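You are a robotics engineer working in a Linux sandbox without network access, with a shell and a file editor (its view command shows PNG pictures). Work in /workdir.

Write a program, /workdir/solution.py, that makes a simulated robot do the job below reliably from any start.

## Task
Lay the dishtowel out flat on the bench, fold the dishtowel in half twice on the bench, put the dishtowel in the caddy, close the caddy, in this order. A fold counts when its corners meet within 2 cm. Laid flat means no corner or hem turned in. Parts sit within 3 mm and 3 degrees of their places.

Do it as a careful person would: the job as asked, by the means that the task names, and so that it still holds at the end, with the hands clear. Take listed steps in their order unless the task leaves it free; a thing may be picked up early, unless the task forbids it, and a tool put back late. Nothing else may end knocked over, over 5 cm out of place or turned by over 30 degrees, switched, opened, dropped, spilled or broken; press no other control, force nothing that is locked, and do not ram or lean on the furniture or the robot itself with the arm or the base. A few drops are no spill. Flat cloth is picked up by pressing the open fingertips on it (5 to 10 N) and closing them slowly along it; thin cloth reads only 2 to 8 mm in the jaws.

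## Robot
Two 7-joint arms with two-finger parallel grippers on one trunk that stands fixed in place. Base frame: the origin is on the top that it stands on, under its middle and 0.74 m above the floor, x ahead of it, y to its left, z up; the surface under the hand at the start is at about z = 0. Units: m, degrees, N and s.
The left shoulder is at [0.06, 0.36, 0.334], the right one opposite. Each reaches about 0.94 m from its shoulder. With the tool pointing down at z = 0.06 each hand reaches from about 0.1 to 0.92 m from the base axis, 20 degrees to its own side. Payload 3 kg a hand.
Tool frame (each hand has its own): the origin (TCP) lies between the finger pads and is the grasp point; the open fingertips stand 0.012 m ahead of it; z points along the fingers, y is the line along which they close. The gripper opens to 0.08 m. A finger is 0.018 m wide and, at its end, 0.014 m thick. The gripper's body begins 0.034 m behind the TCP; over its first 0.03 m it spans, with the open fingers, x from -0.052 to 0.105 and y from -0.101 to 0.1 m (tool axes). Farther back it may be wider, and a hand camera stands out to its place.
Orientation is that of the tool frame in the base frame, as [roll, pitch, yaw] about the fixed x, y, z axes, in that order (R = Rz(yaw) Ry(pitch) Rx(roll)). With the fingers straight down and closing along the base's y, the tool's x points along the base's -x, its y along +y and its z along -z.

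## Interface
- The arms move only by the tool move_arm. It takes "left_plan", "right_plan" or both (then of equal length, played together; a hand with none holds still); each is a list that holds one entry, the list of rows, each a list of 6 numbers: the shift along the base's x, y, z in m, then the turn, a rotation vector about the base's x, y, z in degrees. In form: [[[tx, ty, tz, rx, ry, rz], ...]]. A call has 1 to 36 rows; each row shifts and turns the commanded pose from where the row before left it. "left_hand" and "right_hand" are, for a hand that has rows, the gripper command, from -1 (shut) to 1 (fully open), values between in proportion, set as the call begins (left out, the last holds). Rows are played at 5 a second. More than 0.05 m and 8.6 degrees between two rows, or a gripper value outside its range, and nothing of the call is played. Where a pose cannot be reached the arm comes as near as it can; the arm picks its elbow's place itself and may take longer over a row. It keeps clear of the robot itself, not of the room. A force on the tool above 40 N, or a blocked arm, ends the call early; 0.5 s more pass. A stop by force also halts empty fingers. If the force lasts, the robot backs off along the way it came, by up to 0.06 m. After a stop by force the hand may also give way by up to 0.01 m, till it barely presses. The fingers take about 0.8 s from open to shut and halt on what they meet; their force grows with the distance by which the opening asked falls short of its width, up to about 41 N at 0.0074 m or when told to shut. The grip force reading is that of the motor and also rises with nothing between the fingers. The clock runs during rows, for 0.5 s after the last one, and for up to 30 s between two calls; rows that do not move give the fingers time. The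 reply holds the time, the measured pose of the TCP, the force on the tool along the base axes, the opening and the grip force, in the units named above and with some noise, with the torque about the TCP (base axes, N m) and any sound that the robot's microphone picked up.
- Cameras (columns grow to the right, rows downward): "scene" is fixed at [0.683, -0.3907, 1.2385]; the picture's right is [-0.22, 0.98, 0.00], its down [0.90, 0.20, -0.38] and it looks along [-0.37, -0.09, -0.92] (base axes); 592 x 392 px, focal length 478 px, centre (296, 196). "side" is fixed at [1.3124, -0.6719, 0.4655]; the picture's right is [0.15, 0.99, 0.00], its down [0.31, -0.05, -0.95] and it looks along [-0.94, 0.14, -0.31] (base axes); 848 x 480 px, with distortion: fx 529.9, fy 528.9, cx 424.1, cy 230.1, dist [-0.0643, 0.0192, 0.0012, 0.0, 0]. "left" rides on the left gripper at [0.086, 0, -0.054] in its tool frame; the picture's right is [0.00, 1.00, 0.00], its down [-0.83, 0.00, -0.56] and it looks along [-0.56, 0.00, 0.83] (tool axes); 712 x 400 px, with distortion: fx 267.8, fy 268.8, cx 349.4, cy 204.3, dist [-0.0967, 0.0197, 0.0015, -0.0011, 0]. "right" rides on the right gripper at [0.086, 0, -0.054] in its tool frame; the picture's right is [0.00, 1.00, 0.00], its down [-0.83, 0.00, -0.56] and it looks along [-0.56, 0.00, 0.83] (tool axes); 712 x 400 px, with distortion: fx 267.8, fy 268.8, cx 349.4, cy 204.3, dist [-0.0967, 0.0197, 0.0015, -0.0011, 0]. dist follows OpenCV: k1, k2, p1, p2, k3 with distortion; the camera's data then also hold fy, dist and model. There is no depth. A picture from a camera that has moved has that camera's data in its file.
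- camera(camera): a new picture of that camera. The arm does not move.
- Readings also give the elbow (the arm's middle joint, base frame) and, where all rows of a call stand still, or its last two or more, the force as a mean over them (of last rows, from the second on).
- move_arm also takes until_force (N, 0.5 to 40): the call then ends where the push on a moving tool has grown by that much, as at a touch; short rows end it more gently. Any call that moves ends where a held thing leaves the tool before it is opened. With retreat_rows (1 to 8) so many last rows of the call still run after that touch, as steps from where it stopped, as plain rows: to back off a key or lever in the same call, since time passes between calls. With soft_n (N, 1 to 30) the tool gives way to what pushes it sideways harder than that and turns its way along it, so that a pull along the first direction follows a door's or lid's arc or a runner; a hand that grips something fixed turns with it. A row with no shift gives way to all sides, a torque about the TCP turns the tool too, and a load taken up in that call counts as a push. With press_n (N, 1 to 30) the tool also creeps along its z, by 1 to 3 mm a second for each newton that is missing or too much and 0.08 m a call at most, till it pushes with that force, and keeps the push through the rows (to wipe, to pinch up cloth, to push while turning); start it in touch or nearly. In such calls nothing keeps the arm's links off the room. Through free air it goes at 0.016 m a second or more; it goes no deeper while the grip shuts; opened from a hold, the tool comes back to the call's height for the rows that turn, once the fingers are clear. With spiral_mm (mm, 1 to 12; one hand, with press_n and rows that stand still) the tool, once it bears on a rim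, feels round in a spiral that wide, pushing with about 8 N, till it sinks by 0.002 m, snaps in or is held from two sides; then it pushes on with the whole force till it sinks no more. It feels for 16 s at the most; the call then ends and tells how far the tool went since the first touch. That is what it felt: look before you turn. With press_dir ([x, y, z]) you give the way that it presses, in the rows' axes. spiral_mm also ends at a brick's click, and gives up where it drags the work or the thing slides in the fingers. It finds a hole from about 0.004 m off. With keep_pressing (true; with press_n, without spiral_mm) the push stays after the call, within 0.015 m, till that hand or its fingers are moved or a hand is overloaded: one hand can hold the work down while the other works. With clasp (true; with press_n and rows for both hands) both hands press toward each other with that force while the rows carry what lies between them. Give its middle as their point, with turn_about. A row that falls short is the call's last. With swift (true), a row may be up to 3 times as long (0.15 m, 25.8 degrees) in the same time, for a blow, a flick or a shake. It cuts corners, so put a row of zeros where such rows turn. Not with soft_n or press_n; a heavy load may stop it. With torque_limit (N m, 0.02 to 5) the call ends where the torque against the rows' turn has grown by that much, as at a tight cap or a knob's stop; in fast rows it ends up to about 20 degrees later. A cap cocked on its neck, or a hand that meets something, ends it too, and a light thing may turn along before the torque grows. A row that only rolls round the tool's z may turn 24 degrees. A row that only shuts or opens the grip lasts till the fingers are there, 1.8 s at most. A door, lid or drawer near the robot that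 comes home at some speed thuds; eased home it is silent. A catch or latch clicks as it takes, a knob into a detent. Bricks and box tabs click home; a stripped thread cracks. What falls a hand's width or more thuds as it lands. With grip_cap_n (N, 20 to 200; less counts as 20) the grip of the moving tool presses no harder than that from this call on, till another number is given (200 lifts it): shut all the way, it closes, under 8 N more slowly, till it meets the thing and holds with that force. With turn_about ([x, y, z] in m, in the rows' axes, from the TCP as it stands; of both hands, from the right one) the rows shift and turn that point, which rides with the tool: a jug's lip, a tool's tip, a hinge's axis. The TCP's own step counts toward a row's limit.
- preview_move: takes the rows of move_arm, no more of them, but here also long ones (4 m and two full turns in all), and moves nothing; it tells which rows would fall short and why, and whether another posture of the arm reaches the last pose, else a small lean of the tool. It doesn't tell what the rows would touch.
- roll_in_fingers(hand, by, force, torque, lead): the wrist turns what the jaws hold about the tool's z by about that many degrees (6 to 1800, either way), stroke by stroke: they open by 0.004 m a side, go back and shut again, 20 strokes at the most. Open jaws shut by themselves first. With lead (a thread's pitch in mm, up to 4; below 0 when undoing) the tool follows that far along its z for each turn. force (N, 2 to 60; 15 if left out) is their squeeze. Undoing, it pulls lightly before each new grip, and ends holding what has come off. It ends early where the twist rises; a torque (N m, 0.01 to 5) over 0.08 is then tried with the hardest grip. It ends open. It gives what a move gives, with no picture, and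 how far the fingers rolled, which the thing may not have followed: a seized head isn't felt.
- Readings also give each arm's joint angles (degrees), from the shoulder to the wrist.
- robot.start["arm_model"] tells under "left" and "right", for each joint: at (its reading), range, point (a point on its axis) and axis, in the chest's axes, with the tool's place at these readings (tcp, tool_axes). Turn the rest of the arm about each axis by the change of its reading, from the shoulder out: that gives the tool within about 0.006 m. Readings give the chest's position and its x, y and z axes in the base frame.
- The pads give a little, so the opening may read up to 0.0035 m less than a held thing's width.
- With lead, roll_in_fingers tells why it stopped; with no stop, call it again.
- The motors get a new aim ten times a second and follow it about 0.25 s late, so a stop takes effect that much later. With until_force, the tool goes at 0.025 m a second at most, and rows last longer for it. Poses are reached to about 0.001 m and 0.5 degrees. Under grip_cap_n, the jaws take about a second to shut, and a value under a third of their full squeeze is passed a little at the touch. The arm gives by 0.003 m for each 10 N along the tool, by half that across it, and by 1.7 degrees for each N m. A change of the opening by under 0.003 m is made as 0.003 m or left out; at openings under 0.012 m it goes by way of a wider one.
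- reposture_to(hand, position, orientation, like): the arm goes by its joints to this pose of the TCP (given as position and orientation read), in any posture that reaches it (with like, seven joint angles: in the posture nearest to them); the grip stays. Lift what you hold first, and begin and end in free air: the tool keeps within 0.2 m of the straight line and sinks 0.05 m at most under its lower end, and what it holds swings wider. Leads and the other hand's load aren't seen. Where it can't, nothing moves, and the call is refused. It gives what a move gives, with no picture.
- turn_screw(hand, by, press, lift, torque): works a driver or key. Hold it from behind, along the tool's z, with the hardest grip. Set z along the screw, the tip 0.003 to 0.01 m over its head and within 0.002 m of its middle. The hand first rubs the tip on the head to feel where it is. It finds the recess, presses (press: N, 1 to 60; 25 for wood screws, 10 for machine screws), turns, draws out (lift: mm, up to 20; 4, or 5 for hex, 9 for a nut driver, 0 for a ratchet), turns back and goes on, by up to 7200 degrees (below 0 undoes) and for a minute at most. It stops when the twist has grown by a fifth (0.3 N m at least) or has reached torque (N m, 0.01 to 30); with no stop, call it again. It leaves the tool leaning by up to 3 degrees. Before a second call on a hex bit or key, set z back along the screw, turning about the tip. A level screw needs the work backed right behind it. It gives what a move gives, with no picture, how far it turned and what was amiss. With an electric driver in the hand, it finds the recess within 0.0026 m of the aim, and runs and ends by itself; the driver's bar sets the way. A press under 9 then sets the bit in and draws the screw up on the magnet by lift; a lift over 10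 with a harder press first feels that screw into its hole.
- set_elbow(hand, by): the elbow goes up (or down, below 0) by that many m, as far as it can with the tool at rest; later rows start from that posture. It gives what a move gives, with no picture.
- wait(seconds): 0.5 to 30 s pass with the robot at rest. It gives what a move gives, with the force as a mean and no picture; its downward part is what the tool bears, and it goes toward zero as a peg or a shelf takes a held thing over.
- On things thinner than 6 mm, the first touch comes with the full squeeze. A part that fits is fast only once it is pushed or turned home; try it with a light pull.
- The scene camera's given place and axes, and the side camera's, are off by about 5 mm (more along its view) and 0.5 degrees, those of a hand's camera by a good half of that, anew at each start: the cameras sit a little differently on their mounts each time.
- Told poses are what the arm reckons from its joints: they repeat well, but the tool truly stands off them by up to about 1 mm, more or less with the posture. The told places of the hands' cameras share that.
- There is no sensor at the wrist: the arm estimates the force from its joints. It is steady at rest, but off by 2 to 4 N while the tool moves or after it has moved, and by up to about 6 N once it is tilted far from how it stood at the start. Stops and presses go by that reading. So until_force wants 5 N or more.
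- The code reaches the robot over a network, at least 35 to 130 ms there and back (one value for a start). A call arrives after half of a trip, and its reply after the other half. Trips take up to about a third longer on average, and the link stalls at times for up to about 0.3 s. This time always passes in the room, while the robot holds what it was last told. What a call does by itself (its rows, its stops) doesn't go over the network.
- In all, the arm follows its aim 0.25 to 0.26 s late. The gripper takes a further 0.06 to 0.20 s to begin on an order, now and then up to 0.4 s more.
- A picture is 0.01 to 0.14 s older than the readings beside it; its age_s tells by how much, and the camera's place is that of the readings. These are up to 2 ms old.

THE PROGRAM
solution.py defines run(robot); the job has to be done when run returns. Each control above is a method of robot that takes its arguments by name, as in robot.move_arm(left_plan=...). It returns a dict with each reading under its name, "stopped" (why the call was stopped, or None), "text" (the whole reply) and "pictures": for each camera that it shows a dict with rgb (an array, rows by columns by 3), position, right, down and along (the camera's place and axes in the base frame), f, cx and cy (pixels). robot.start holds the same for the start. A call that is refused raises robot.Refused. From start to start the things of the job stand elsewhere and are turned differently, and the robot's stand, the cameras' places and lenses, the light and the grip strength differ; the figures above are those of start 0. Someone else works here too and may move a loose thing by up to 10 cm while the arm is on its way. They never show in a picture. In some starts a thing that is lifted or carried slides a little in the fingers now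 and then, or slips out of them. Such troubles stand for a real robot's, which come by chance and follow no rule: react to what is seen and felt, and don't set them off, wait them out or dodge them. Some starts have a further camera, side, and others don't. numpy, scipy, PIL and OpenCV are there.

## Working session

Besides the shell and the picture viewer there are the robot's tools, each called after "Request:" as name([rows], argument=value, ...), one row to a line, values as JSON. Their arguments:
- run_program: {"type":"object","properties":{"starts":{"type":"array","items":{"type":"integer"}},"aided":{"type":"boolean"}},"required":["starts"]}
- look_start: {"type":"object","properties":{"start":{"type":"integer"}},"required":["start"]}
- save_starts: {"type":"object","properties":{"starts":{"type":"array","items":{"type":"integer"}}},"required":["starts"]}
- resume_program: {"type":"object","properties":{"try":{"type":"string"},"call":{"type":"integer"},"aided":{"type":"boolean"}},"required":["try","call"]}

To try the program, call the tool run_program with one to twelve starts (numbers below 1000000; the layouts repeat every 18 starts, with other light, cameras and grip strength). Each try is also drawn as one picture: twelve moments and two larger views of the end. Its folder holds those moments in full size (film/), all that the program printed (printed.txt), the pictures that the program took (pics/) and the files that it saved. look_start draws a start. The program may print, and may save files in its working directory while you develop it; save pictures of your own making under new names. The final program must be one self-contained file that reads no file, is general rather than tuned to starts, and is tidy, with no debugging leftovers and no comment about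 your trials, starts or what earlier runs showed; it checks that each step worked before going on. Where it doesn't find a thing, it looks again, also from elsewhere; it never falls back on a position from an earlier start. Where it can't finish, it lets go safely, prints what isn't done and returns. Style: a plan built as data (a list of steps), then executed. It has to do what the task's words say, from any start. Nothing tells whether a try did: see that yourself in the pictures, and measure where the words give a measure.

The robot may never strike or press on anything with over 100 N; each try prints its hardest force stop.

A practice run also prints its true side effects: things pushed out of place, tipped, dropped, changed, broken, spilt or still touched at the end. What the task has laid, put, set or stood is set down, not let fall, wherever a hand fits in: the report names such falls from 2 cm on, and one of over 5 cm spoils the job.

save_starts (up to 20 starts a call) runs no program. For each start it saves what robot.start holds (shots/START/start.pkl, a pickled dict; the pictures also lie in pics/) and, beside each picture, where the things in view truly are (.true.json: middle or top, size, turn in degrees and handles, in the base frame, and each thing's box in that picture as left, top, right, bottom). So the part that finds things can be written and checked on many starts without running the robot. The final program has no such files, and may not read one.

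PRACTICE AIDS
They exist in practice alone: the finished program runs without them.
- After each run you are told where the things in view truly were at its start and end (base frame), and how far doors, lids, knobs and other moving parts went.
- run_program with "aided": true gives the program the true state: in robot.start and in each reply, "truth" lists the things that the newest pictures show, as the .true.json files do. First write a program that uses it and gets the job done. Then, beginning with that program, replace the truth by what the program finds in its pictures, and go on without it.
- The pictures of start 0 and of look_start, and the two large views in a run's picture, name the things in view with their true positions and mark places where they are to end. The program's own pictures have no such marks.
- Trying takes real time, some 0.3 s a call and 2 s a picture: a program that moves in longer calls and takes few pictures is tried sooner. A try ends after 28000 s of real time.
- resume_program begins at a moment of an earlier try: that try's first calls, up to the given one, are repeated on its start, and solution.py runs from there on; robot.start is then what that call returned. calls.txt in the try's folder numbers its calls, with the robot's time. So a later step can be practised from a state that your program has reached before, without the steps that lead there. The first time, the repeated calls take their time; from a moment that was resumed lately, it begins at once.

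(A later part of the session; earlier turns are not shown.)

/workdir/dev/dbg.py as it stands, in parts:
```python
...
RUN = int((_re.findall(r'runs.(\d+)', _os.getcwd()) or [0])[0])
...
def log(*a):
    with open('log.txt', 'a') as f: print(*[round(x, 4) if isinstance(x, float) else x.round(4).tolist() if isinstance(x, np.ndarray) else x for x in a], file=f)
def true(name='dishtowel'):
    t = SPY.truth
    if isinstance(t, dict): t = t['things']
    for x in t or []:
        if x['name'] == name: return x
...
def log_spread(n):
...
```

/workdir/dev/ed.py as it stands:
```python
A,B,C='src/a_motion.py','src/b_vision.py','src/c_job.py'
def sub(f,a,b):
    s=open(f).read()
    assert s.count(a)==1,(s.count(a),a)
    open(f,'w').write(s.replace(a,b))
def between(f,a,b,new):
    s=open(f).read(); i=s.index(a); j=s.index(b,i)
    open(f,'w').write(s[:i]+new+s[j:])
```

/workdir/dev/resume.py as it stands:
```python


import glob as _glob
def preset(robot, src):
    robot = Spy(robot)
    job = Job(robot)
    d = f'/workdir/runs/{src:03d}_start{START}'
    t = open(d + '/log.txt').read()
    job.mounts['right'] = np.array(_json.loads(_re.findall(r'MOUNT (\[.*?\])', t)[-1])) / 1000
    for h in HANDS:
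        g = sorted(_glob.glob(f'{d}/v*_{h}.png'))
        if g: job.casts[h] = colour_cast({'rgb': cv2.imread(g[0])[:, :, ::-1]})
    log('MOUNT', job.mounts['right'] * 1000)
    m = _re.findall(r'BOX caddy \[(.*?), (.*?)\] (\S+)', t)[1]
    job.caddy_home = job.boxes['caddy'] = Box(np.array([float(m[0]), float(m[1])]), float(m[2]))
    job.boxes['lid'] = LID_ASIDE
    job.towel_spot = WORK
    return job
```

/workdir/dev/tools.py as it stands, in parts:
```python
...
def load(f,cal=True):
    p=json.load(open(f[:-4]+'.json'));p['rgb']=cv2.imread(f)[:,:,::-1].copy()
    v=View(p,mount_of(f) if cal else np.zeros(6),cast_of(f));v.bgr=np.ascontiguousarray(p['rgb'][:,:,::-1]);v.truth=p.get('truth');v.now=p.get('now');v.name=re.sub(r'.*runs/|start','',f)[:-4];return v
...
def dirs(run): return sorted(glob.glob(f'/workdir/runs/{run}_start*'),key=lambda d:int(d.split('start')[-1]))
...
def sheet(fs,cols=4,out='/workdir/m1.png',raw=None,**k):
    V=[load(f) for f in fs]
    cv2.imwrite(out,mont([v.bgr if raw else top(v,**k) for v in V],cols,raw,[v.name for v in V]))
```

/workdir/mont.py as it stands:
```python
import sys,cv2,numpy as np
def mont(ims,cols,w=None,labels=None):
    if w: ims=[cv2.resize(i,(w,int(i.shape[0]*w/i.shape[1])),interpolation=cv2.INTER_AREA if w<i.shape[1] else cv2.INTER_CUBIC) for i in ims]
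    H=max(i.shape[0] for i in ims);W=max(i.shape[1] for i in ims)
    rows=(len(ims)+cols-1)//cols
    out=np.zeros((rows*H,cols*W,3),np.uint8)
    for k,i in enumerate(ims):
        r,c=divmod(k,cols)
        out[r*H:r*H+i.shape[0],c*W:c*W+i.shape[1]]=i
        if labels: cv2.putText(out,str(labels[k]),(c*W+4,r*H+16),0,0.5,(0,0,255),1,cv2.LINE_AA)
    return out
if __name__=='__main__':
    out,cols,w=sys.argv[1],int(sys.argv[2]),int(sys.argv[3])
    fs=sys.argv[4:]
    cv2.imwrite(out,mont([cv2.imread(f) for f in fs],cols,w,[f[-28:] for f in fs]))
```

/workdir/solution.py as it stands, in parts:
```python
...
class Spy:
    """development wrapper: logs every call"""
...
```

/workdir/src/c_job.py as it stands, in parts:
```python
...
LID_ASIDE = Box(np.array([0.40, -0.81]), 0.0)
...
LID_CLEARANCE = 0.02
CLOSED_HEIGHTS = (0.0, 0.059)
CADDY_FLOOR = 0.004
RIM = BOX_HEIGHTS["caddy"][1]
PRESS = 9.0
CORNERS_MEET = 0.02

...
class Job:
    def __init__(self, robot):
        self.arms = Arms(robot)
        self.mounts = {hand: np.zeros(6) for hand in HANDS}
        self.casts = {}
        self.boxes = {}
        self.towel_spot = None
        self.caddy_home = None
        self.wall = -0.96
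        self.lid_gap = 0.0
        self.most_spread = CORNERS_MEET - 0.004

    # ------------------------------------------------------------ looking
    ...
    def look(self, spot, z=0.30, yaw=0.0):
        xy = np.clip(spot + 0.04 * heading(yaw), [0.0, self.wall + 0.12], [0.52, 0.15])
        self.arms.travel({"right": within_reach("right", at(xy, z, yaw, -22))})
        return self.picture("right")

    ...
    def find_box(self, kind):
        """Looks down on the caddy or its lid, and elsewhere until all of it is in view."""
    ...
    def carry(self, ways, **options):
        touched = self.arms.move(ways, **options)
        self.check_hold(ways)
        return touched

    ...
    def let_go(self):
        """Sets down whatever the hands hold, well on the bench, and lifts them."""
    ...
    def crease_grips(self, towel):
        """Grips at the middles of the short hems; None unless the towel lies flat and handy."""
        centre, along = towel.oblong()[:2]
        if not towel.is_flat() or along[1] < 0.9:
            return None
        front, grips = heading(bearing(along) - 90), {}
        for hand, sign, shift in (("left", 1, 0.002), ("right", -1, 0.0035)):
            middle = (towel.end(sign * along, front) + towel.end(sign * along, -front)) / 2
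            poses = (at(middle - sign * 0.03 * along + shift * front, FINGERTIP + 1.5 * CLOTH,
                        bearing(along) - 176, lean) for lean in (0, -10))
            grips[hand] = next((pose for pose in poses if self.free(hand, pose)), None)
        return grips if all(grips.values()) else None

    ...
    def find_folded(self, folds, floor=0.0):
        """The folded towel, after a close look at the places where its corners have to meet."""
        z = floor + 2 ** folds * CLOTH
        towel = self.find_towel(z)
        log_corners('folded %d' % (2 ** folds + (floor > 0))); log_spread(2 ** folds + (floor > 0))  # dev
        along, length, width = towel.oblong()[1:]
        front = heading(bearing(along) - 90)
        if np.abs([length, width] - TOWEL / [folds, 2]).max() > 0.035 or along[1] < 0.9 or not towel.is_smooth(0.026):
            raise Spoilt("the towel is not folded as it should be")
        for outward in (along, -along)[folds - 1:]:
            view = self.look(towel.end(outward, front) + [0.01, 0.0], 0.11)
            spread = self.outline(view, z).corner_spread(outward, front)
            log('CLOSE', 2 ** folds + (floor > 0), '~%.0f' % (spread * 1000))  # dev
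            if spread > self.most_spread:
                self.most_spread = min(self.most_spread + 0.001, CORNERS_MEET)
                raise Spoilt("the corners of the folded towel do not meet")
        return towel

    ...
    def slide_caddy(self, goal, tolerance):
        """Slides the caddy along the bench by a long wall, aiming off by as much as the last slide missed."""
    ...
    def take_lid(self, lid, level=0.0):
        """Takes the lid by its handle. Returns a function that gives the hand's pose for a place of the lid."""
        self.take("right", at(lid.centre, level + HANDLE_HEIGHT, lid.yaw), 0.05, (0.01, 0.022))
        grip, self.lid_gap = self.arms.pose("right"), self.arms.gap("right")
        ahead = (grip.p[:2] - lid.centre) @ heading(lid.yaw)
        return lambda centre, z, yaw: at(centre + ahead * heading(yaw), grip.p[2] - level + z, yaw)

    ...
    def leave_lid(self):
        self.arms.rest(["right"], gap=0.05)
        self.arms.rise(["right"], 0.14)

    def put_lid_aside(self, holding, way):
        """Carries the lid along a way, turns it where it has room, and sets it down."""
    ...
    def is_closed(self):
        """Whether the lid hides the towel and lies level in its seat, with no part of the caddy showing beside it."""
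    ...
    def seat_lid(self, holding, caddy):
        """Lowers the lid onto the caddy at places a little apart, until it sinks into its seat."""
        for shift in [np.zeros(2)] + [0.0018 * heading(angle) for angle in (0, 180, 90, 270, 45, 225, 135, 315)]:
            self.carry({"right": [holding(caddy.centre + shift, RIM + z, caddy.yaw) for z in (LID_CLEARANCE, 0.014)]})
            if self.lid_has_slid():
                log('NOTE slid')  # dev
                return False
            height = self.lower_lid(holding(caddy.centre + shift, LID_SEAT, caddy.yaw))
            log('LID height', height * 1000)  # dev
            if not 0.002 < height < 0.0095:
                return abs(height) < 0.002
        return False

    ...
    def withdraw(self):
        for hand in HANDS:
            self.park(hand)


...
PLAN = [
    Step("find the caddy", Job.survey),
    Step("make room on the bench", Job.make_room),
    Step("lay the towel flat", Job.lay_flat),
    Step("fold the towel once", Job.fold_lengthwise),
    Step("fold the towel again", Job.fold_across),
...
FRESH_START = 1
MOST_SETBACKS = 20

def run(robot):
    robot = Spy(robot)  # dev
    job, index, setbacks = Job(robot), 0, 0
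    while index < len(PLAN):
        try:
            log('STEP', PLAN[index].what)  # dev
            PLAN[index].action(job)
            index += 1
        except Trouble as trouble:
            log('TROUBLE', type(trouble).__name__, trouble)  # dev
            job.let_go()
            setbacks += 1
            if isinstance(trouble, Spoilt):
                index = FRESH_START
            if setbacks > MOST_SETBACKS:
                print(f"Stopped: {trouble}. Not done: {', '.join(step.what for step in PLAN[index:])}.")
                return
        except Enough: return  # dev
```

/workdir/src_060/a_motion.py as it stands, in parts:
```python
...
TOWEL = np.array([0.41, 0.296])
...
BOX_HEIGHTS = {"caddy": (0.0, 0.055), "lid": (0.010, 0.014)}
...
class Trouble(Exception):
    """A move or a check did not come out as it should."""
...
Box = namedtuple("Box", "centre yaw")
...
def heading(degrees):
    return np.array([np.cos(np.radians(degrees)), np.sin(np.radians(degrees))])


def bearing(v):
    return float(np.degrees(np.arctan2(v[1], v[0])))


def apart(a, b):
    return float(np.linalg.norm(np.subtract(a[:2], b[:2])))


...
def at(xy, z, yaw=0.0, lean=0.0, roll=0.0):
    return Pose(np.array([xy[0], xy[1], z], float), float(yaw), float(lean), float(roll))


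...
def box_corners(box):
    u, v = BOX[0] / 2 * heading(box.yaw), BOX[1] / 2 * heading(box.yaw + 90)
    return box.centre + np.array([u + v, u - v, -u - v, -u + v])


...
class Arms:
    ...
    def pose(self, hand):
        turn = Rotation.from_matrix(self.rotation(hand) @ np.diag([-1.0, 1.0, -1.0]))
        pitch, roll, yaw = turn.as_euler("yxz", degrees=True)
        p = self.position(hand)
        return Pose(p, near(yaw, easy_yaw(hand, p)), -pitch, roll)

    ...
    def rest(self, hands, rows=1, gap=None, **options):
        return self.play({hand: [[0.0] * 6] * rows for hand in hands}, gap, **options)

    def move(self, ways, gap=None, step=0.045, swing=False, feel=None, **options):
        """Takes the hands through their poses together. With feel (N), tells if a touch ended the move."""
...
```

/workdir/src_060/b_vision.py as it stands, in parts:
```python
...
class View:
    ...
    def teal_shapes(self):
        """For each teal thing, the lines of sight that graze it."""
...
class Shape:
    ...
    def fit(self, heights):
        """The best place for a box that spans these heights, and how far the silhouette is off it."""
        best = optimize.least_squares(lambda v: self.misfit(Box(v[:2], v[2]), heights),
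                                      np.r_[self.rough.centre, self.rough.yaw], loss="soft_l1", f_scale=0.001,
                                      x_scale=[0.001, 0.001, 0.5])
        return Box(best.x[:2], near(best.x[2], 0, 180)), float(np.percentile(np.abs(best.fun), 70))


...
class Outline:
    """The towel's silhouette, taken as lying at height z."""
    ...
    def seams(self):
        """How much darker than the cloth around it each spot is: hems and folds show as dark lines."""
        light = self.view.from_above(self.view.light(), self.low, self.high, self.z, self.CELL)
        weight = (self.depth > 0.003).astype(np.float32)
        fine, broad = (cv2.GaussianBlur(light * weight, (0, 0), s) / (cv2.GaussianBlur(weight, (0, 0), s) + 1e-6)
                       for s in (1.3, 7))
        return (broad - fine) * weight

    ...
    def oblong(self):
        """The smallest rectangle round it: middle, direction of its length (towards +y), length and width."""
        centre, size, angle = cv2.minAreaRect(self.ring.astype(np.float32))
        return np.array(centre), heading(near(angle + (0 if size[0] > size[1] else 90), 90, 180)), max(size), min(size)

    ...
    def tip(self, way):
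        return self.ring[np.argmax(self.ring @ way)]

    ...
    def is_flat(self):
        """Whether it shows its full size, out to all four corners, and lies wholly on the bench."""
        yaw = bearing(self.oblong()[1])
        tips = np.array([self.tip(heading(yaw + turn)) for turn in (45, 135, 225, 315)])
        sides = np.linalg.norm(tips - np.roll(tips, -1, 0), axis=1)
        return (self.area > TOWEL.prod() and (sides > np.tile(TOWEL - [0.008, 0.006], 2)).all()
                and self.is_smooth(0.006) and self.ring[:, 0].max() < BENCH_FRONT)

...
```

View /workdir/m1.png

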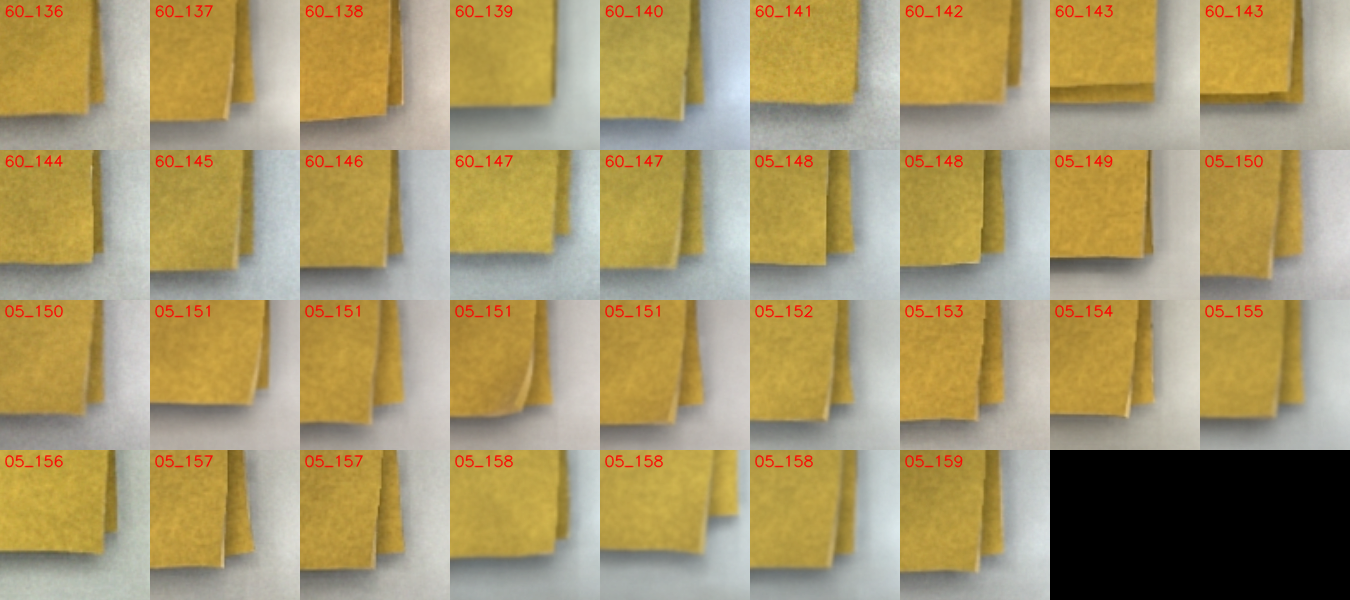

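```bash
cd /workdir && cat > /tmp/s.py <<'EOF'
exec(open('/workdir/dev/tools.py').read())
fs=[]
for run in ('060','105'):
  for d in dirs(run):
    L=[l for l in open(d+'/log.txt').read().split('\n')]; last=None; prev=''
    for i,l in enumerate(L):
        m=re.match(r'\[(\d+) .*\] pic (\w+)',l)
        if m: last=f'{d}/v{int(m[1]):03d}_{m[2]}.png'
        if l.startswith('LAY'): prev=l
        if l.startswith('TOWEL') and float(l.split()[1])>.95 and 'draw' in prev:
            o=Outline(load(last)); yaw=bearing(o.oblong()[1])
            tips=np.array([o.tip(heading(yaw+t)) for t in (45,135,225,315)])
            sides=np.linalg.norm(tips-np.roll(tips,-1,0),axis=1)
            print(last[14:],'%.3f'%(o.area/TOWEL.prod()),(sides*1000).round(),'seam %.3f'%o.seams()[o.depth>.006].max(),'x %.3f'%o.ring[:,0].max(),o.is_flat(), L[i+1][:22]); prev=''
            if not o.is_flat(): fs.append(last)
sheet(fs,4,box=(.19,.57,-.70,-.19),cell=.0013)
EOF
python3 /tmp/s.py
```

```text
060_start136/v173_right.png 1.028 [416. 295. 408. 293.] seam 0.045 x 0.524 True STEP fold the towel on
060_start137/v147_right.png 1.028 [415. 296. 413. 294.] seam 0.034 x 0.523 True STEP fold the towel on
060_start138/v350_right.png 1.034 [415. 297. 412. 295.] seam 0.041 x 0.527 True STEP fold the towel on
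060_start138/v605_right.png 1.032 [416. 294. 406. 295.] seam 0.046 x 0.525 True STEP fold the towel on
060_start139/v203_right.png 1.025 [413. 296. 412. 293.] seam 0.026 x 0.524 True STEP fold the towel on
060_start140/v139_right.png 1.031 [416. 295. 413. 296.] seam 0.031 x 0.524 True STEP fold the towel on
060_start141/v308_right.png 1.027 [414. 292. 412. 296.] seam 0.054 x 0.525 True STEP fold the towel on
060_start142/v126_right.png 1.028 [414. 294. 410. 293.] seam 0.036 x 0.524 True STEP fold the towel on
060_start143/v212_right.png 1.028 [416. 295. 412. 294.] seam 0.033 x 0.524 True STEP fold the towel on
060_start143/v354_right.png 1.008 [412. 278. 409. 290.] seam 0.092 x 0.522 False PINCH {'right': [0.261
060_start143/v401_right.png 1.026 [413. 295. 414. 294.] seam 0.042 x 0.523 True STEP fold the towel on
060_start144/v141_right.png 1.030 [419. 297. 410. 293.] seam 0.047 x 0.524 True STEP fold the towel on
060_start145/v141_right.png 1.030 [418. 296. 411. 293.] seam 0.044 x 0.527 True STEP fold the towel on
060_start146/v172_right.png 1.026 [415. 294. 409. 293.] seam 0.034 x 0.526 True STEP fold the towel on
060_start147/v180_right.png 1.027 [414. 295. 411. 292.] seam 0.042 x 0.524 True STEP fold the towel on
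060_start147/v352_right.png 1.028 [413. 292. 413. 292.] seam 0.038 x 0.524 True STEP fold the towel on
060_start147/v604_right.png 1.012 [414. 293. 407. 289.] seam 0.038 x 0.523 False PINCH {'right': [0.483
105_start148/v395_right.png 1.043 [419. 297. 415. 296.] seam 0.038 x 0.526 True STEP fold the towel on
105_start148/v620_right.png 1.039 [417. 296. 413. 294.] seam 0.036 x 0.525 True STEP fold the towel on
105_start149/v217_right.png 1.017 [412. 295. 409. 288.] seam 0.038 x 0.524 False PINCH {'right': [0.487
105_start149/v247_right.png 1.023 [414. 277. 405. 296.] seam 0.099 x 0.527 False PINCH {'right': [0.262
105_start149/v297_right.png 1.030 [419. 280. 403. 295.] seam 0.123 x 0.526 False PINCH {'right': [0.259
105_start149/v346_right.png 1.023 [416. 277. 404. 296.] seam 0.091 x 0.527 False PINCH {'right': [0.262
105_start149/v396_right.png 1.035 [417. 296. 412. 297.] seam 0.037 x 0.528 True STEP fold the towel on
105_start150/v371_right.png 1.021 [411. 294. 412. 293.] seam 0.037 x 0.525 True STEP fold the towel on
105_start150/v610_right.png 1.022 [414. 293. 406. 292.] seam 0.052 x 0.526 True STEP fold the towel on
105_start151/v249_right.png 1.026 [410. 295. 412. 293.] seam 0.033 x 0.525 True STEP fold the towel on
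105_start151/v422_right.png 1.018 [417. 294. 408. 290.] seam 0.031 x 0.521 True STEP fold the towel on
105_start151/v523_right.png 1.022 [414. 292. 408. 292.] seam 0.069 x 0.522 True STEP fold the towel on
105_start151/v819_right.png 1.027 [415. 294. 408. 294.] seam 0.043 x 0.524 True STEP fold the towel on
105_start152/v142_right.png 1.030 [417. 295. 411. 294.] seam 0.040 x 0.524 True STEP fold the towel on
105_start153/v166_right.png 1.034 [418. 297. 409. 292.] seam 0.046 x 0.524 True STEP fold the towel on
105_start154/v131_right.png 1.030 [417. 295. 411. 294.] seam 0.038 x 0.525 True STEP fold the towel on
105_start155/v136_right.png 1.017 [412. 289. 403. 292.] seam 0.038 x 0.524 False PINCH {'right': [0.483
105_start155/v164_right.png 1.019 [413. 292. 405. 292.] seam 0.031 x 0.524 True STEP fold the towel on
105_start156/v208_right.png 1.032 [418. 295. 414. 294.] seam 0.039 x 0.526 True STEP fold the towel on
105_start157/v389_right.png 1.034 [415. 296. 411. 296.] seam 0.043 x 0.527 True STEP fold the towel on
105_start157/v528_right.png 1.032 [414. 296. 413. 296.] seam 0.046 x 0.525 True STEP fold the towel on
105_start158/v402_right.png 1.020 [411. 293. 413. 294.] seam 0.029 x 0.526 True STEP fold the towel on
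105_start158/v646_right.png 1.022 [411. 296. 412. 292.] seam 0.028 x 0.525 True STEP fold the towel on
105_start158/v878_right.png 1.020 [413. 294. 407. 293.] seam 0.033 x 0.525 True STEP fold the towel on
105_start159/v132_right.png 1.018 [418. 298. 385. 295.] seam 0.050 x 0.526 False PINCH {'right': [0.261
105_start159/v182_right.png 1.031 [416. 295. 410. 294.] seam 0.051 x 0.525 True STEP fold the towel on
```

View /workdir/m1.png

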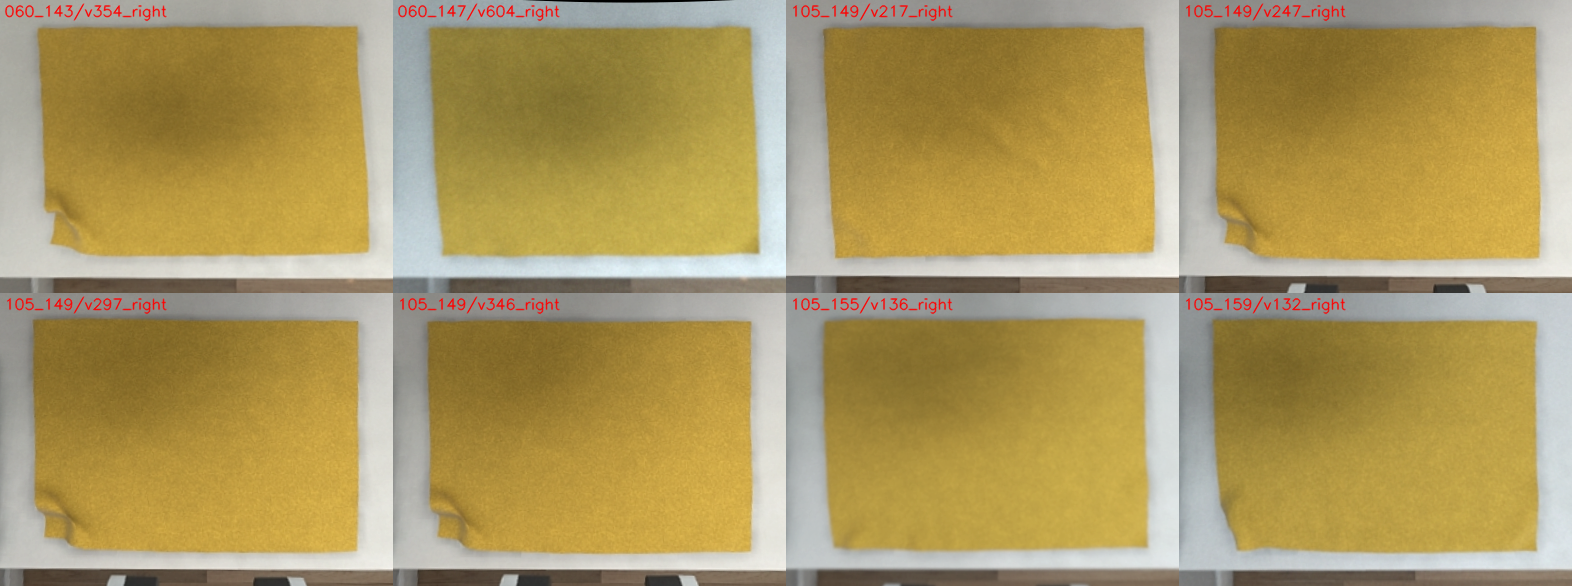

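```bash
cd /workdir && cp -r src src_105 && cat > /tmp/e.py <<'EOF'
exec(open('dev/ed.py').read())
sub(C,'(("left", 1, 0.002), ("right", -1, 0.0035))','(("left", 1, 0.003), ("right", -1, 0.0048))')
sub(C,'''        self.most_spread = CORNERS_MEET - 0.004
''','''        # By the number of folds. The more layers there are, the more of their spread is hidden from above.
        self.most_spread = {1: CORNERS_MEET - 0.002, 2: CORNERS_MEET - 0.004}
''')
sub(C,'''            if spread > self.most_spread:
                self.most_spread = min(self.most_spread + 0.001, CORNERS_MEET)
''','''            if spread > self.most_spread[folds]:
                self.most_spread[folds] = min(self.most_spread[folds] + 0.0005, CORNERS_MEET - 0.001)
''')
sub(C,'for angle in (0, 180, 90, 270, 45, 225, 135, 315)]','for angle in (180, 0, 90, 270, 225, 135, 45, 315)]')
between(C,'def run(robot):','        except Enough','''def run(robot):
    robot = Spy(robot)  # dev
    job, index, setbacks = Job(robot), 0, 0
    while index < len(PLAN):
        try:
            log('STEP', PLAN[index].what)  # dev
            PLAN[index].action(job)
            index += 1
        except (Trouble, ValueError, IndexError) as trouble:
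            log('TROUBLE', type(trouble).__name__, trouble)  # dev
            print(f"Could not {PLAN[index].what}: {trouble}.")
            job.let_go()
            setbacks += 1
            if isinstance(trouble, Spoilt):
                index = FRESH_START
            if setbacks > MOST_SETBACKS:
                print(f"Stopped. Not done: {', '.join(step.what for step in PLAN[index:])}.")
                return
''')
open(C,'a').write('''    print("The towel lies folded in the closed caddy.")
''')
EOF
python3 /tmp/e.py && tail -32 src/c_job.py && ./build final && grep -nE 'log|true\(|Spy|dev|open\(' solution.py; python3 -m pyflakes solution.py 2>&1 | head; awk 'length>125' solution.py | wc -l; sed -n '/def long_hem_corner/,/def open_hem/p' solution.py; sed -n '/def fold_lengthwise/,/^Step = /p' solution.py
```

```text
    Step("make room on the bench", Job.make_room),
    Step("lay the towel flat", Job.lay_flat),
    Step("fold the towel once", Job.fold_lengthwise),
    Step("fold the towel again", Job.fold_across),
    Step("put the towel in the caddy", Job.stow),
    Step("put the caddy back and close it", Job.close_caddy),
    Step("take the hands away", Job.withdraw),
]
FRESH_START = 1
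MOST_SETBACKS = 20


def run(robot):
    robot = Spy(robot)  # dev
    job, index, setbacks = Job(robot), 0, 0
    while index < len(PLAN):
        try:
            log('STEP', PLAN[index].what)  # dev
            PLAN[index].action(job)
            index += 1
        except (Trouble, ValueError, IndexError) as trouble:
            log('TROUBLE', type(trouble).__name__, trouble)  # dev
            print(f"Could not {PLAN[index].what}: {trouble}.")
            job.let_go()
            setbacks += 1
            if isinstance(trouble, Spoilt):
                index = FRESH_START
            if setbacks > MOST_SETBACKS:
                print(f"Stopped. Not done: {', '.join(step.what for step in PLAN[index:])}.")
                return
        except Enough: return  # dev
    print("The towel lies folded in the closed caddy.")
 1121  6284 55335 solution.py
298:        return np.log(self.rgb[..., :2].mean(2) + 4)
python3.13: No module named pyflakes
1
    def long_hem_corner(self, towel, held, span):
        """The corner that a long hem, lying on top, joins to the held one, or None."""
        for corner in towel.corners():
            hem = max(corner.sides, key=lambda side: side @ (held - corner.tip))
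            if (corner.flaw < 4 and 0.66 < apart(corner.tip, held) / span < 1.05 and abs(corner.tip[0] - held[0]) > 0.1
                    and hem @ unit(held - corner.tip) > 0.93 and towel.hem_in_view(corner.tip, hem) > 0.7
                    and self.corner_grip("right", corner)):
                return corner
        return None

    def lay_by_long_hem(self, towel):
        """Lays the towel down by a diagonal, which shows a long hem, and then by that hem."""
        arms = self.arms
        self.take_diagonal(towel)
        for backward in (True, False, True):
            slack = min(apart(arms.position("left"), arms.position("right")) - 0.04, 0.36)
            span = self.stretch_and_lay(DIAGONAL_WAYS[backward], slack, (0, 0))
            if span < 0.355:
                break
            self.release(["right"], 0.032)
            for _ in range(3):
                towel, held = self.outline(self.look(WORK + [0.01, -0.04])), arms.position("left")[:2]
                corner = self.long_hem_corner(towel, held, span)
                if self.pinch({"right": self.corner_grip("right", corner or towel.farthest(held))}, rumpled=0.025):
                    break
            self.check_hold(HANDS)
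            if corner:
                self.lay_by_hem(not backward)
                return
        self.release(HANDS, 0.035)

    def open_hem(self, towel):
    def fold_lengthwise(self):
        """Lifts the towel by its middle line, so that it hangs double, and lays it down so."""
        grips = self.crease_grips(self.find_towel())
        if not grips:
            raise Spoilt("the towel no longer lies flat")
        self.pinch(grips)
        self.check_hold(HANDS)
        span, left_y = apart(grips["left"].p, grips["right"].p) + 0.004, LEFT_END - 0.015
        self.carry({"left": [at((x, left_y), z, -90, 15 * (x > BENCH_FRONT)) for x, z in CREASE_WAY],
                    "right": [at((x, left_y - span), z, -90) for x, z in CREASE_WAY]}, step=0.03)
        self.release(HANDS)
        self.towel_spot = WORK + [0.01, 0.0]

    def find_folded(self, folds, floor=0.0):
        """The folded towel, after a close look at the places where its corners have to meet."""
        z = floor + 2 ** folds * CLOTH
        towel = self.find_towel(z)
        along, length, width = towel.oblong()[1:]
        front = heading(bearing(along) - 90)
        if np.abs([length, width] - TOWEL / [folds, 2]).max() > 0.035 or along[1] < 0.9 or not towel.is_smooth(0.026):
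            raise Spoilt("the towel is not folded as it should be")
        for outward in (along, -along)[folds - 1:]:
            view = self.look(towel.end(outward, front) + [0.01, 0.0], 0.11)
            spread = self.outline(view, z).corner_spread(outward, front)
            if spread > self.most_spread[folds]:
                self.most_spread[folds] = min(self.most_spread[folds] + 0.0005, CORNERS_MEET - 0.001)
                raise Spoilt("the corners of the folded towel do not meet")
        return towel

    def fold_across(self):
        """Carries the strip's left end over onto its right end."""
        strip = self.find_folded(1)
        along = strip.oblong()[1]
        yaw = bearing(along) - 90
        front, gap = heading(yaw), 0.055
        inset = TOWEL[1] / 4 * front
        self.pinch({"right": at(strip.end(along, front) - inset - (gap / 2 - 0.003) * along, 0.02, yaw, 0, -6)}, gap)
        self.check_hold(["right"])
        middle = strip.end(-along, front) - inset + (TOWEL[0] / 2 + 0.017) * along
        self.carry({"right": [at(middle + 0.09 * along, 0.08, yaw), at(middle, 0.166, yaw)]}, step=0.03)
        end = self.outline(self.picture("right"), 2 * CLOTH).end(-along, front) - inset - 0.003 * front
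        goal = end + (gap - 0.01) * along
        self.carry({"right": [at(end + 0.125 * along, 0.09, yaw, 0, 8), at(goal, 0.042, yaw, 0, 12)]}, step=0.03)
        self.arms.rest(["right"], gap=0.05)
        self.arms.move({"right": [at(goal - 0.03 * along, 0.042, yaw), at(goal - 0.055 * along, 0.05, yaw)]})
        self.arms.rise(["right"])
        self.towel_spot = end + TOWEL[0] / 4 * along

    # ------------------------------------------------------------ caddy and lid

    def take(self, hand, pose, gap, width):
        """Comes down on a rigid part that should read about this width in the jaws."""
        self.arms.travel({hand: lifted(pose, 0.12)}, gap)
        self.arms.move({hand: lifted(pose, pose.p[2] + 0.028)})
        if self.arms.move({hand: pose}, step=0.005, feel=6):
            raise Trouble("something is in the way of the fingers")
        self.arms.rest([hand], gap=0.0)
        if not width[0] < self.arms.gap(hand) < width[1]:
            raise Trouble("the fingers missed their hold")

    def slide_caddy(self, goal, tolerance):
        """Slides the caddy along the bench by a long wall, aiming off by as much as the last slide missed."""
        def hold(box):
            return at(box.centre + (BOX[1] / 2 - 0.0015) * heading(box.yaw + 90), 0.048, box.yaw, -10)

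        aim = goal
        for count in range(7):
            caddy = self.find_box("caddy")
            miss, turn = goal.centre - caddy.centre, near(goal.yaw - caddy.yaw, 0, 180)
            if np.linalg.norm(miss) < tolerance + 0.0006 * max(count - 2, 0) and abs(turn) < 2:
                return caddy
            if count and np.linalg.norm(miss) < 0.008:
                aim = Box(aim.centre + 0.5 * miss, aim.yaw + 0.5 * turn)
            self.park("right")
            self.take("left", hold(caddy), 0.03, (0.0012, 0.008))
            shares = np.linspace(0, 1, 2 + int(abs(aim.yaw - caddy.yaw) / 7))[1:]
            self.carry({"left": [hold(Box(caddy.centre + t * (aim.centre - caddy.centre),
                                          caddy.yaw + t * (aim.yaw - caddy.yaw))) for t in shares]}, step=0.025)
            self.arms.rest(["left"], gap=0.03)
            self.boxes["caddy"] = goal
        raise Trouble("the caddy does not stay where it is put")

    def take_lid(self, lid, level=0.0):
        """Takes the lid by its handle. Returns a function that gives the hand's pose for a place of the lid."""
        self.take("right", at(lid.centre, level + HANDLE_HEIGHT, lid.yaw), 0.05, (0.01, 0.022))
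        grip, self.lid_gap = self.arms.pose("right"), self.arms.gap("right")
        ahead = (grip.p[:2] - lid.centre) @ heading(lid.yaw)
        return lambda centre, z, yaw: at(centre + ahead * heading(yaw), grip.p[2] - level + z, yaw)

    def lid_has_slid(self):
        return abs(self.arms.gap("right") - self.lid_gap) > 0.00015

    def lower_lid(self, pose, reserve=0.004):
        """Lowers the lid until it rests. Returns how far above the pose that is."""
        self.carry({"right": lifted(pose, pose.p[2] - reserve)}, step=0.002, feel=6)
        return self.arms.position("right")[2] - pose.p[2]

    def leave_lid(self):
        self.arms.rest(["right"], gap=0.05)
        self.arms.rise(["right"], 0.14)

    def put_lid_aside(self, holding, way):
        """Carries the lid along a way, turns it where it has room, and sets it down."""
        last = [holding(spot, LID_CLEARANCE, 0.0) for spot in (way[-1].p[:2], LID_ASIDE.centre)]
        self.carry({"right": way + last}, step=0.025)
        for _ in range(2):
            if self.lower_lid(holding(LID_ASIDE.centre, 0.0, 0.0), 0.012) < 0.003:
                break
        self.leave_lid()
        self.boxes["lid"] = LID_ASIDE

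    def survey(self):
        """Finds the caddy and its lid, and from several views how the right camera sits."""
        caddy = self.find_box("caddy")
        shapes = []
        for z, yaw in ((0.29, 0), (0.24, 90), (0.34, 170)):
            shapes += [shape for shape in self.look(caddy.centre, z, yaw).teal_shapes()
                       if apart(shape.rough.centre, caddy.centre) < 0.03]
        if len(shapes) < 3:
            raise Trouble("the caddy has not kept its place")
        self.mounts["right"] = camera_mount(shapes, caddy, BOX_HEIGHTS["caddy"])
        self.caddy_home = self.find_box("caddy")

    def make_room(self):
        self.slide_caddy(CADDY_IN_LINE, 0.012)
        for _ in range(3):
            lid = self.find_box("lid")
            if box_corners(lid)[:, 1].max() < FREE_Y:
                return
            holding, clearing = self.take_lid(lid), np.array([LID_ASIDE.centre[0], max(lid.centre[1], -0.76)])
            self.put_lid_aside(holding, [holding(spot, LID_CLEARANCE, lid.yaw) for spot in (lid.centre, clearing)])
        raise Trouble("the lid is in the way")

    def lies_in(self, towel, caddy):
        return outside_box(towel.ring, caddy).max() < 0

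    def stow(self):
        """Draws the folded towel by its fold into the caddy, which stands in line with it."""
        caddy = self.slide_caddy(CADDY_IN_LINE, 0.012)
        packet = self.find_folded(2)
        if self.lies_in(packet, caddy):
            return
        if outside_box(packet.ring, caddy).min() < 0.12:
            raise Spoilt("the towel lies too near the caddy")
        centre, along = packet.oblong()[:2]
        # Only a wide pinch gathers a loop high enough to take in the lowest layer too.
        front, gap = heading(bearing(along) - 90), 0.078
        spine = centre + ((packet.end(along, front) - centre) @ along) * along
        self.pinch({"right": at(spine - (gap / 2 - 0.005) * along, 0.025, bearing(front), 0, -10)}, gap)
        self.check_hold(["right"])
        self.carry({"right": [at(caddy.centre - shift * heading(caddy.yaw), z, caddy.yaw + 90, 0, roll)
                              for shift, z, roll in STOW_WAY]}, step=0.02)
        self.arms.rest(["right"], gap=0.07)
        self.towel_spot = caddy.centre
        if not self.lies_in(self.find_folded(2, CADDY_FLOOR), self.find_box("caddy")):
            raise Spoilt("the towel does not lie inside the caddy")

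    def is_closed(self):
        """Whether the lid hides the towel and lies level in its seat, with no part of the caddy showing beside it."""
        caddy = self.caddy_home
        view = self.look(caddy.centre + [0.02, 0.0], 0.27)
        for shape in view.teal_shapes():
            if apart(shape.rough.centre, caddy.centre) < 0.03 and not Outline(view, RIM).area:
                misfit = shape.misfit(shape.fit(CLOSED_HEIGHTS)[0], CLOSED_HEIGHTS)
                return np.percentile(misfit, 90) < 0.0018
        return False

    def seat_lid(self, holding, caddy):
        """Lowers the lid onto the caddy at places a little apart, until it sinks into its seat."""
        for shift in [np.zeros(2)] + [0.0018 * heading(angle) for angle in (180, 0, 90, 270, 225, 135, 45, 315)]:
            self.carry({"right": [holding(caddy.centre + shift, RIM + z, caddy.yaw) for z in (LID_CLEARANCE, 0.014)]})
            if self.lid_has_slid():
                return False
            height = self.lower_lid(holding(caddy.centre + shift, LID_SEAT, caddy.yaw))
            if not 0.002 < height < 0.0095:
                return abs(height) < 0.002
        return False

    def close_caddy(self):
        """Slides the caddy home and sets the lid on it; a lid that finds no seat goes back onto the bench."""
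        if self.is_closed():
            return
        caddy, lid = self.slide_caddy(self.caddy_home, 0.0016), self.find_box("lid")
        holding, yaw, above = self.take_lid(lid), caddy.yaw, RIM + LID_CLEARANCE
        beside = np.array([LID_ASIDE.centre[0], box_corners(caddy)[:, 1].min() - 0.14])
        self.carry({"right": [holding(lid.centre, LID_CLEARANCE, lid.yaw), holding(beside, LID_CLEARANCE, yaw),
                              holding(beside, above, yaw), holding(caddy.centre, above, yaw)]}, step=0.03)
        if self.seat_lid(holding, caddy):
            self.leave_lid()
            if self.is_closed():
                return
            holding = self.take_lid(caddy, LID_SEAT + 0.003)
        self.put_lid_aside(holding, [holding(caddy.centre, above, yaw), holding(beside, above, yaw)])
        raise Trouble("the lid does not go into its seat")

    def withdraw(self):
        for hand in HANDS:
            self.park(hand)


# ---------------------------------------------------------------- the plan

Step = namedtuple("Step", "what action")
```

```bash
cd /workdir && cat > /tmp/e.py <<'EOF'
exec(open('dev/ed.py').read())
between(C,'    def is_closed(self):','    def seat_lid(','''    def find_cover(self):
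        """The joint silhouette of the caddy at its home and of a lid that lies over the towel, or None."""
        home = self.caddy_home.centre
        view = self.look(home + [0.02, 0.0], 0.27)
        if Outline(view, RIM).area > TOWEL.prod() / 8:
            return None
        return next((shape for shape in view.teal_shapes() if apart(shape.rough.centre, home) < 0.04), None)

    def is_seated(self, cover):
        """Whether the lid lies level in its seat, with no part of the caddy or the towel showing beside it."""
        misfit = cover.misfit(cover.fit(CLOSED_HEIGHTS)[0], CLOSED_HEIGHTS)
        log('LID off', np.percentile(misfit, [10, 50, 90]) * 1000, true('caddy lid')['foot_top_z'] if true('caddy lid') else '')  # dev
        return np.percentile(misfit, 90) < 0.0018 and not Outline(cover.view, RIM).area

''')
between(C,'    def close_caddy(self):','    def withdraw(','''    def beside(self, caddy):
        return np.array([LID_ASIDE.centre[0], box_corners(caddy)[:, 1].min() - 0.14])

    def take_lid_back(self, holding, lid):
        self.put_lid_aside(holding, [holding(spot, OVER_RIM, lid.yaw) for spot in (lid.centre, self.beside(lid))])
        raise Trouble("the lid does not go into its seat")

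    def put_lid_on(self):
        caddy, lid = self.slide_caddy(self.caddy_home, 0.0016), self.find_box("lid")
        log_spread(6)  # dev
        holding = self.take_lid(lid)
        way = ((lid.centre, LID_CLEARANCE, lid.yaw), (self.beside(caddy), LID_CLEARANCE, caddy.yaw),
               (self.beside(caddy), OVER_RIM, caddy.yaw), (caddy.centre, OVER_RIM, caddy.yaw))
        self.carry({"right": [holding(*place) for place in way]}, step=0.03)
        if not self.seat_lid(holding, caddy):
            self.take_lid_back(holding, caddy)
        self.leave_lid()

    def close_caddy(self):
        """Slides the caddy home and sets the lid on it; a lid that finds no seat goes back onto the bench."""
        cover = self.find_cover()
        if not cover:
            self.put_lid_on()
            cover = self.find_cover()
        if not cover:
            raise Trouble("the lid is not on the caddy")
        if not self.is_seated(cover):
            lid = cover.fit(CLOSED_HEIGHTS)[0]
            self.take_lid_back(self.take_lid(lid, RIM), lid)

''')
sub(C,'''for z in (LID_CLEARANCE, 0.014)]})''','''for z in (OVER_RIM, OVER_RIM - 0.006)]})''')
sub(C,'''holding(caddy.centre + shift, RIM + z, caddy.yaw)''','''holding(caddy.centre + shift, z, caddy.yaw)''')
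sub(C,'''RIM = BOX_HEIGHTS["caddy"][1]
''','''RIM = BOX_HEIGHTS["caddy"][1]
OVER_RIM = RIM + LID_CLEARANCE
''')
EOF
python3 /tmp/e.py && ./lg 105_start154 130 | tail -32 | head -18; cat > dev/x10.py <<'EOF'

def run(robot):
    job = preset(robot, 105); arms = job.arms; p = arms.pose('right')
    d, turn = {106: ((.007, .005), 2), 107: ((0.0, -.03), 0), 108: ((0.0, -.06), 0), 109: ((0, 0), 0)}[RUN]
    arms.move({'right': at(p.p[:2] + d, p.p[2], p.yaw + turn)}); arms.rest(['right'], gap=0.04); job.let_go()
    for _ in range(4):
        try:
            log('STEP close'); job.close_caddy(); log('REL done'); break
        except Trouble as e:
            log('TROUBLE', e); job.let_go()
    job.withdraw()
EOF
./build "dev/resume.py dev/x10.py"
```

```text
[191 t=366.7] L[0.342,0.159,0.049] F0.2 g30.0/0 j7,19 
[192 t=367.6] L[0.342,0.159,0.108] F0.4 g30.0/0 j7,30  
[193 t=370.1] L[0.48,0.4,0.301] F-0.7 g30.0/0 j-17,56  
[194 t=374.2] R[0.381,0.06,0.3] F0.0 g70.3/0 j38,75  
[195 t=374.2] pic right
  shape caddy True [0.342,0.0607] -1.3231 {'caddy': 0.5,'lid': 13.8}
BOX caddy [0.342,0.0607] -1.3231
[196 t=380.5] R[0.44,-0.81,0.3] F-0.9 g70.3/0 j0,81  
[197 t=380.5] pic right
  shape lid True [0.3998,-0.8099] -0.052 {'caddy': 22.4,'lid': 1.1}
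BOX lid [0.3998,-0.8099] -0.052
[198 t=382.3] R[0.4,-0.81,0.12] F-0.6 g50.2/0 j3,34 
[199 t=383.4] R[0.4,-0.81,0.057] F-0.3 g50.2/0 j3,27  
[200 t=385.9] R[0.3987,-0.8104,0.0284] F-0.2 g50.2/0 j2,24 until_force=6 
[201 t=387.1] R[0.399,-0.81,0.028] F-0.3 g17.8/34 j2,24 
[202 t=394.3] R[0.341,0.062,0.103] F-3.4 g17.8/34 j16,28  
[203 t=395.2] R[0.341,0.06,0.098] F-2.7 g17.8/34 j16,27  
[204 t=398.2] R[0.341,0.0608,0.0803] F-0.1 g17.8/34 j14,24 until_force=6 TOUCH
 1262  7216 63257 solution.py
```

Request:
resume_program(try="105_start154", call=202, aided=true)

```text
start 154: the program ran to its end; ended at 479 s after 45 calls; force stops 0; side effects: none; picture: runs/106_start154/film.png
truly, at the start (base frame, m): dishtowel middle [0.062, -0.774, 0.018], its own corners [[0.093, -0.858, 0.003], [0.164, -0.691, 0.003], [-0.031, -0.69, 0.003], [-0.02, -0.918, 0.003]], 32% lying open; bench top [0.152, -0.235, 0.0], turned 90.0 degrees; towel box top [0.342, 0.06, 0.004], turned 90.0 degrees; caddy lid middle [0.404, -0.651, 0.018], turned -5.0 degrees; caddy middle [0.342, 0.06, 0.028], turned 90.0 degrees
truly, at the end (base frame, m): dishtowel middle [0.335, 0.063, 0.017], its own corners [[0.433, 0.136, 0.011], [0.437, 0.134, 0.015], [0.426, 0.137, 0.027], [0.435, 0.13, 0.007]], 26% lying open; bench top [0.152, -0.235, 0.0], turned 90.0 degrees; towel box top [0.339, 0.061, 0.004], turned 89.0 degrees; caddy lid middle [0.339, 0.062, 0.065], turned 89.0 degrees
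```

Request:
resume_program(try="105_start154", call=202, aided=true)

```text
start 154: the program ran to its end; ended at 456 s after 32 calls; force stops 0; side effects: none; picture: runs/107_start154/film.png
truly, at the start (base frame, m): dishtowel middle [0.062, -0.774, 0.018], its own corners [[0.093, -0.858, 0.003], [0.164, -0.691, 0.003], [-0.031, -0.69, 0.003], [-0.02, -0.918, 0.003]], 32% lying open; bench top [0.152, -0.235, 0.0], turned 90.0 degrees; towel box top [0.342, 0.06, 0.004], turned 90.0 degrees; caddy lid middle [0.404, -0.651, 0.018], turned -5.0 degrees; caddy middle [0.342, 0.06, 0.028], turned 90.0 degrees
truly, at the end (base frame, m): dishtowel middle [0.336, 0.063, 0.017], its own corners [[0.435, 0.136, 0.011], [0.439, 0.133, 0.015], [0.428, 0.136, 0.027], [0.437, 0.129, 0.007]], 25% lying open; bench top [0.152, -0.235, 0.0], turned 90.0 degrees; towel box top [0.341, 0.061, 0.004], turned 89.0 degrees; caddy lid middle [0.341, 0.061, 0.065], turned 89.0 degrees
```

Request:
resume_program(try="105_start154", call=202, aided=true)

```text
start 154: the program ran to its end; ended at 421 s after 23 calls; force stops 0; side effects: none; picture: runs/108_start154/film.png
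truly, at the start (base frame, m): dishtowel middle [0.062, -0.774, 0.018], its own corners [[0.093, -0.858, 0.003], [0.164, -0.691, 0.003], [-0.031, -0.69, 0.003], [-0.02, -0.918, 0.003]], 32% lying open; bench top [0.152, -0.235, 0.0], turned 90.0 degrees; towel box top [0.342, 0.06, 0.004], turned 90.0 degrees; caddy lid middle [0.404, -0.651, 0.018], turned -5.0 degrees; caddy middle [0.342, 0.06, 0.028], turned 90.0 degrees
truly, at the end (base frame, m): dishtowel middle [0.336, 0.063, 0.017], its own corners [[0.435, 0.135, 0.011], [0.439, 0.133, 0.015], [0.428, 0.136, 0.027], [0.437, 0.129, 0.007]], 25% lying open; bench top [0.152, -0.235, 0.0], turned 90.0 degrees; towel box top [0.341, 0.061, 0.004], turned 89.0 degrees; caddy lid middle [0.343, 0.002, 0.073], turned 88.0 degrees
```

```bash
cd /workdir; for r in 106 107 108; do echo == $r; ./lg ${r}_start154 150 | grep -E '^(STEP|TROUBLE|LID|REL|BOX|NOTE)|STOP|TOUCH|until' | head -40; done
```

```text
== 106
STEP close
LID off [1.8072,4.6812,8.409] [0.047,0.083]
[7 t=401.6] R[0.3459,0.0651,0.0836] F-0.8 g49.8/0 j16,26 until_force=6 
[11 t=414.3] R[0.4006,-0.8098,0.0369] F-0.7 g17.8/34 j4,25 until_force=6 TOUCH
[12 t=415.5] R[0.4009,-0.81,0.0368] F-0.1 g17.8/34 j4,25 until_force=6 TOUCH
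TROUBLE the lid does not go into its seat
STEP close
BOX caddy [0.3416,0.0564] -0.8726 err [0.5899,-0.5925] 0.1274 z 0.028 0
[22 t=434.3] L[0.3428,0.155,0.0472] F0.2 g30.0/0 j9,19 until_force=6 
BOX caddy [0.3401,0.061] -0.7977 err [0.1254,-0.0096] 0.2023 z 0.028 0
BOX lid [0.4075,-0.8093] -0.0106 err [-2.503,-0.3177] -0.0106 z 0.018 0
[34 t=454.6] R[0.4071,-0.8095,0.0288] F-0.5 g49.8/0 j4,25 until_force=6 
[38 t=467.1] R[0.3402,0.0615,0.0825] F-2.8 g17.8/34 j19,26 until_force=6 TOUCH
LID height 6.7
[40 t=471.2] R[0.3378,0.0615,0.0755] F-2.0 g17.8/34 j18,25 until_force=6 TOUCH
LID height -0.3
LID off [-0.7827,-0.4879,-0.302] [0.047,0.083]
REL done
== 107
STEP close
LID off [2.824,7.6667,17.2713] [0.047,0.091]
[7 t=401.6] R[0.3351,0.0431,0.0846] F-0.9 g49.8/0 j16,24 until_force=6 
[11 t=414.7] R[0.401,-0.8105,0.0339] F-0.1 g17.8/34 j1,26 until_force=6 TOUCH
[12 t=415.8] R[0.4006,-0.81,0.0339] F0.1 g17.8/34 j2,25 until_force=6 TOUCH
TROUBLE the lid does not go into its seat
STEP close
BOX caddy [0.3412,0.0609] -1.3259 err [0.211,-0.1144] -0.3259 z 0.028 0
BOX lid [0.3948,-0.8097] -0.2315 err [-1.2179,-0.7352] -0.2315 z 0.018 0
[23 t=435.9] R[0.3941,-0.8103,0.0293] F-0.6 g49.8/0 j2,24 until_force=6 
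[27 t=448.7] R[0.3411,0.061,0.0764] F-1.8 g17.8/34 j15,24 until_force=6 TOUCH
LID height 0.1
LID off [-0.7466,-0.5126,-0.3138] [0.047,0.083]
REL done
== 108
STEP close
LID off [1.2085,27.7395,32.5365] [0.055,0.091]
[7 t=401.6] R[0.3404,0.0266,0.1033] F0.2 g49.8/0 j17,26 until_force=6 TOUCH
TROUBLE something is in the way of the fingers
STEP close
LID off [1.2716,27.5691,32.7884] [0.055,0.091]
[12 t=406.8] R[0.3407,0.0269,0.1035] F0.3 g49.8/0 j18,26 until_force=6 TOUCH
TROUBLE something is in the way of the fingers
STEP close
LID off [1.0707,27.6588,32.107] [0.055,0.091]
[17 t=412.0] R[0.3405,0.0278,0.1034] F-0.3 g49.8/0 j19,26 until_force=6 TOUCH
TROUBLE something is in the way of the fingers
STEP close
LID off [1.0042,27.5819,32.0984] [0.055,0.091]
[22 t=417.1] R[0.3409,0.0279,0.1035] F0.5 g49.8/0 j20,26 until_force=6 TOUCH
TROUBLE something is in the way of the fingers
```

```bash
cd /workdir && cat > /tmp/e.py <<'EOF'
exec(open('dev/ed.py').read())
sub(C,'''            lid = cover.fit(CLOSED_HEIGHTS)[0]
''','''            both = cover.fit(CLOSED_HEIGHTS)[0]
            lid = Box(2 * both.centre - self.caddy_home.centre, both.yaw)
''')
sub(C,'''self.put_lid_aside(holding, [holding(spot, OVER_RIM, lid.yaw) for spot in (lid.centre, self.beside(lid))])''',
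'''spots = lid.centre, self.beside(self.caddy_home)
        self.put_lid_aside(holding, [holding(spot, OVER_RIM, lid.yaw) for spot in spots])''')
EOF
python3 /tmp/e.py && sed -i 's/109: ((0, 0), 0)/109: ((0.0, -.06), 0), 110: ((0.004, -.02), -3)/' dev/x10.py && ./build "dev/resume.py dev/x10.py"; ls runs | tail -3
```

```text
 1264  7231 63395 solution.py
106_start154
107_start154
108_start154
```

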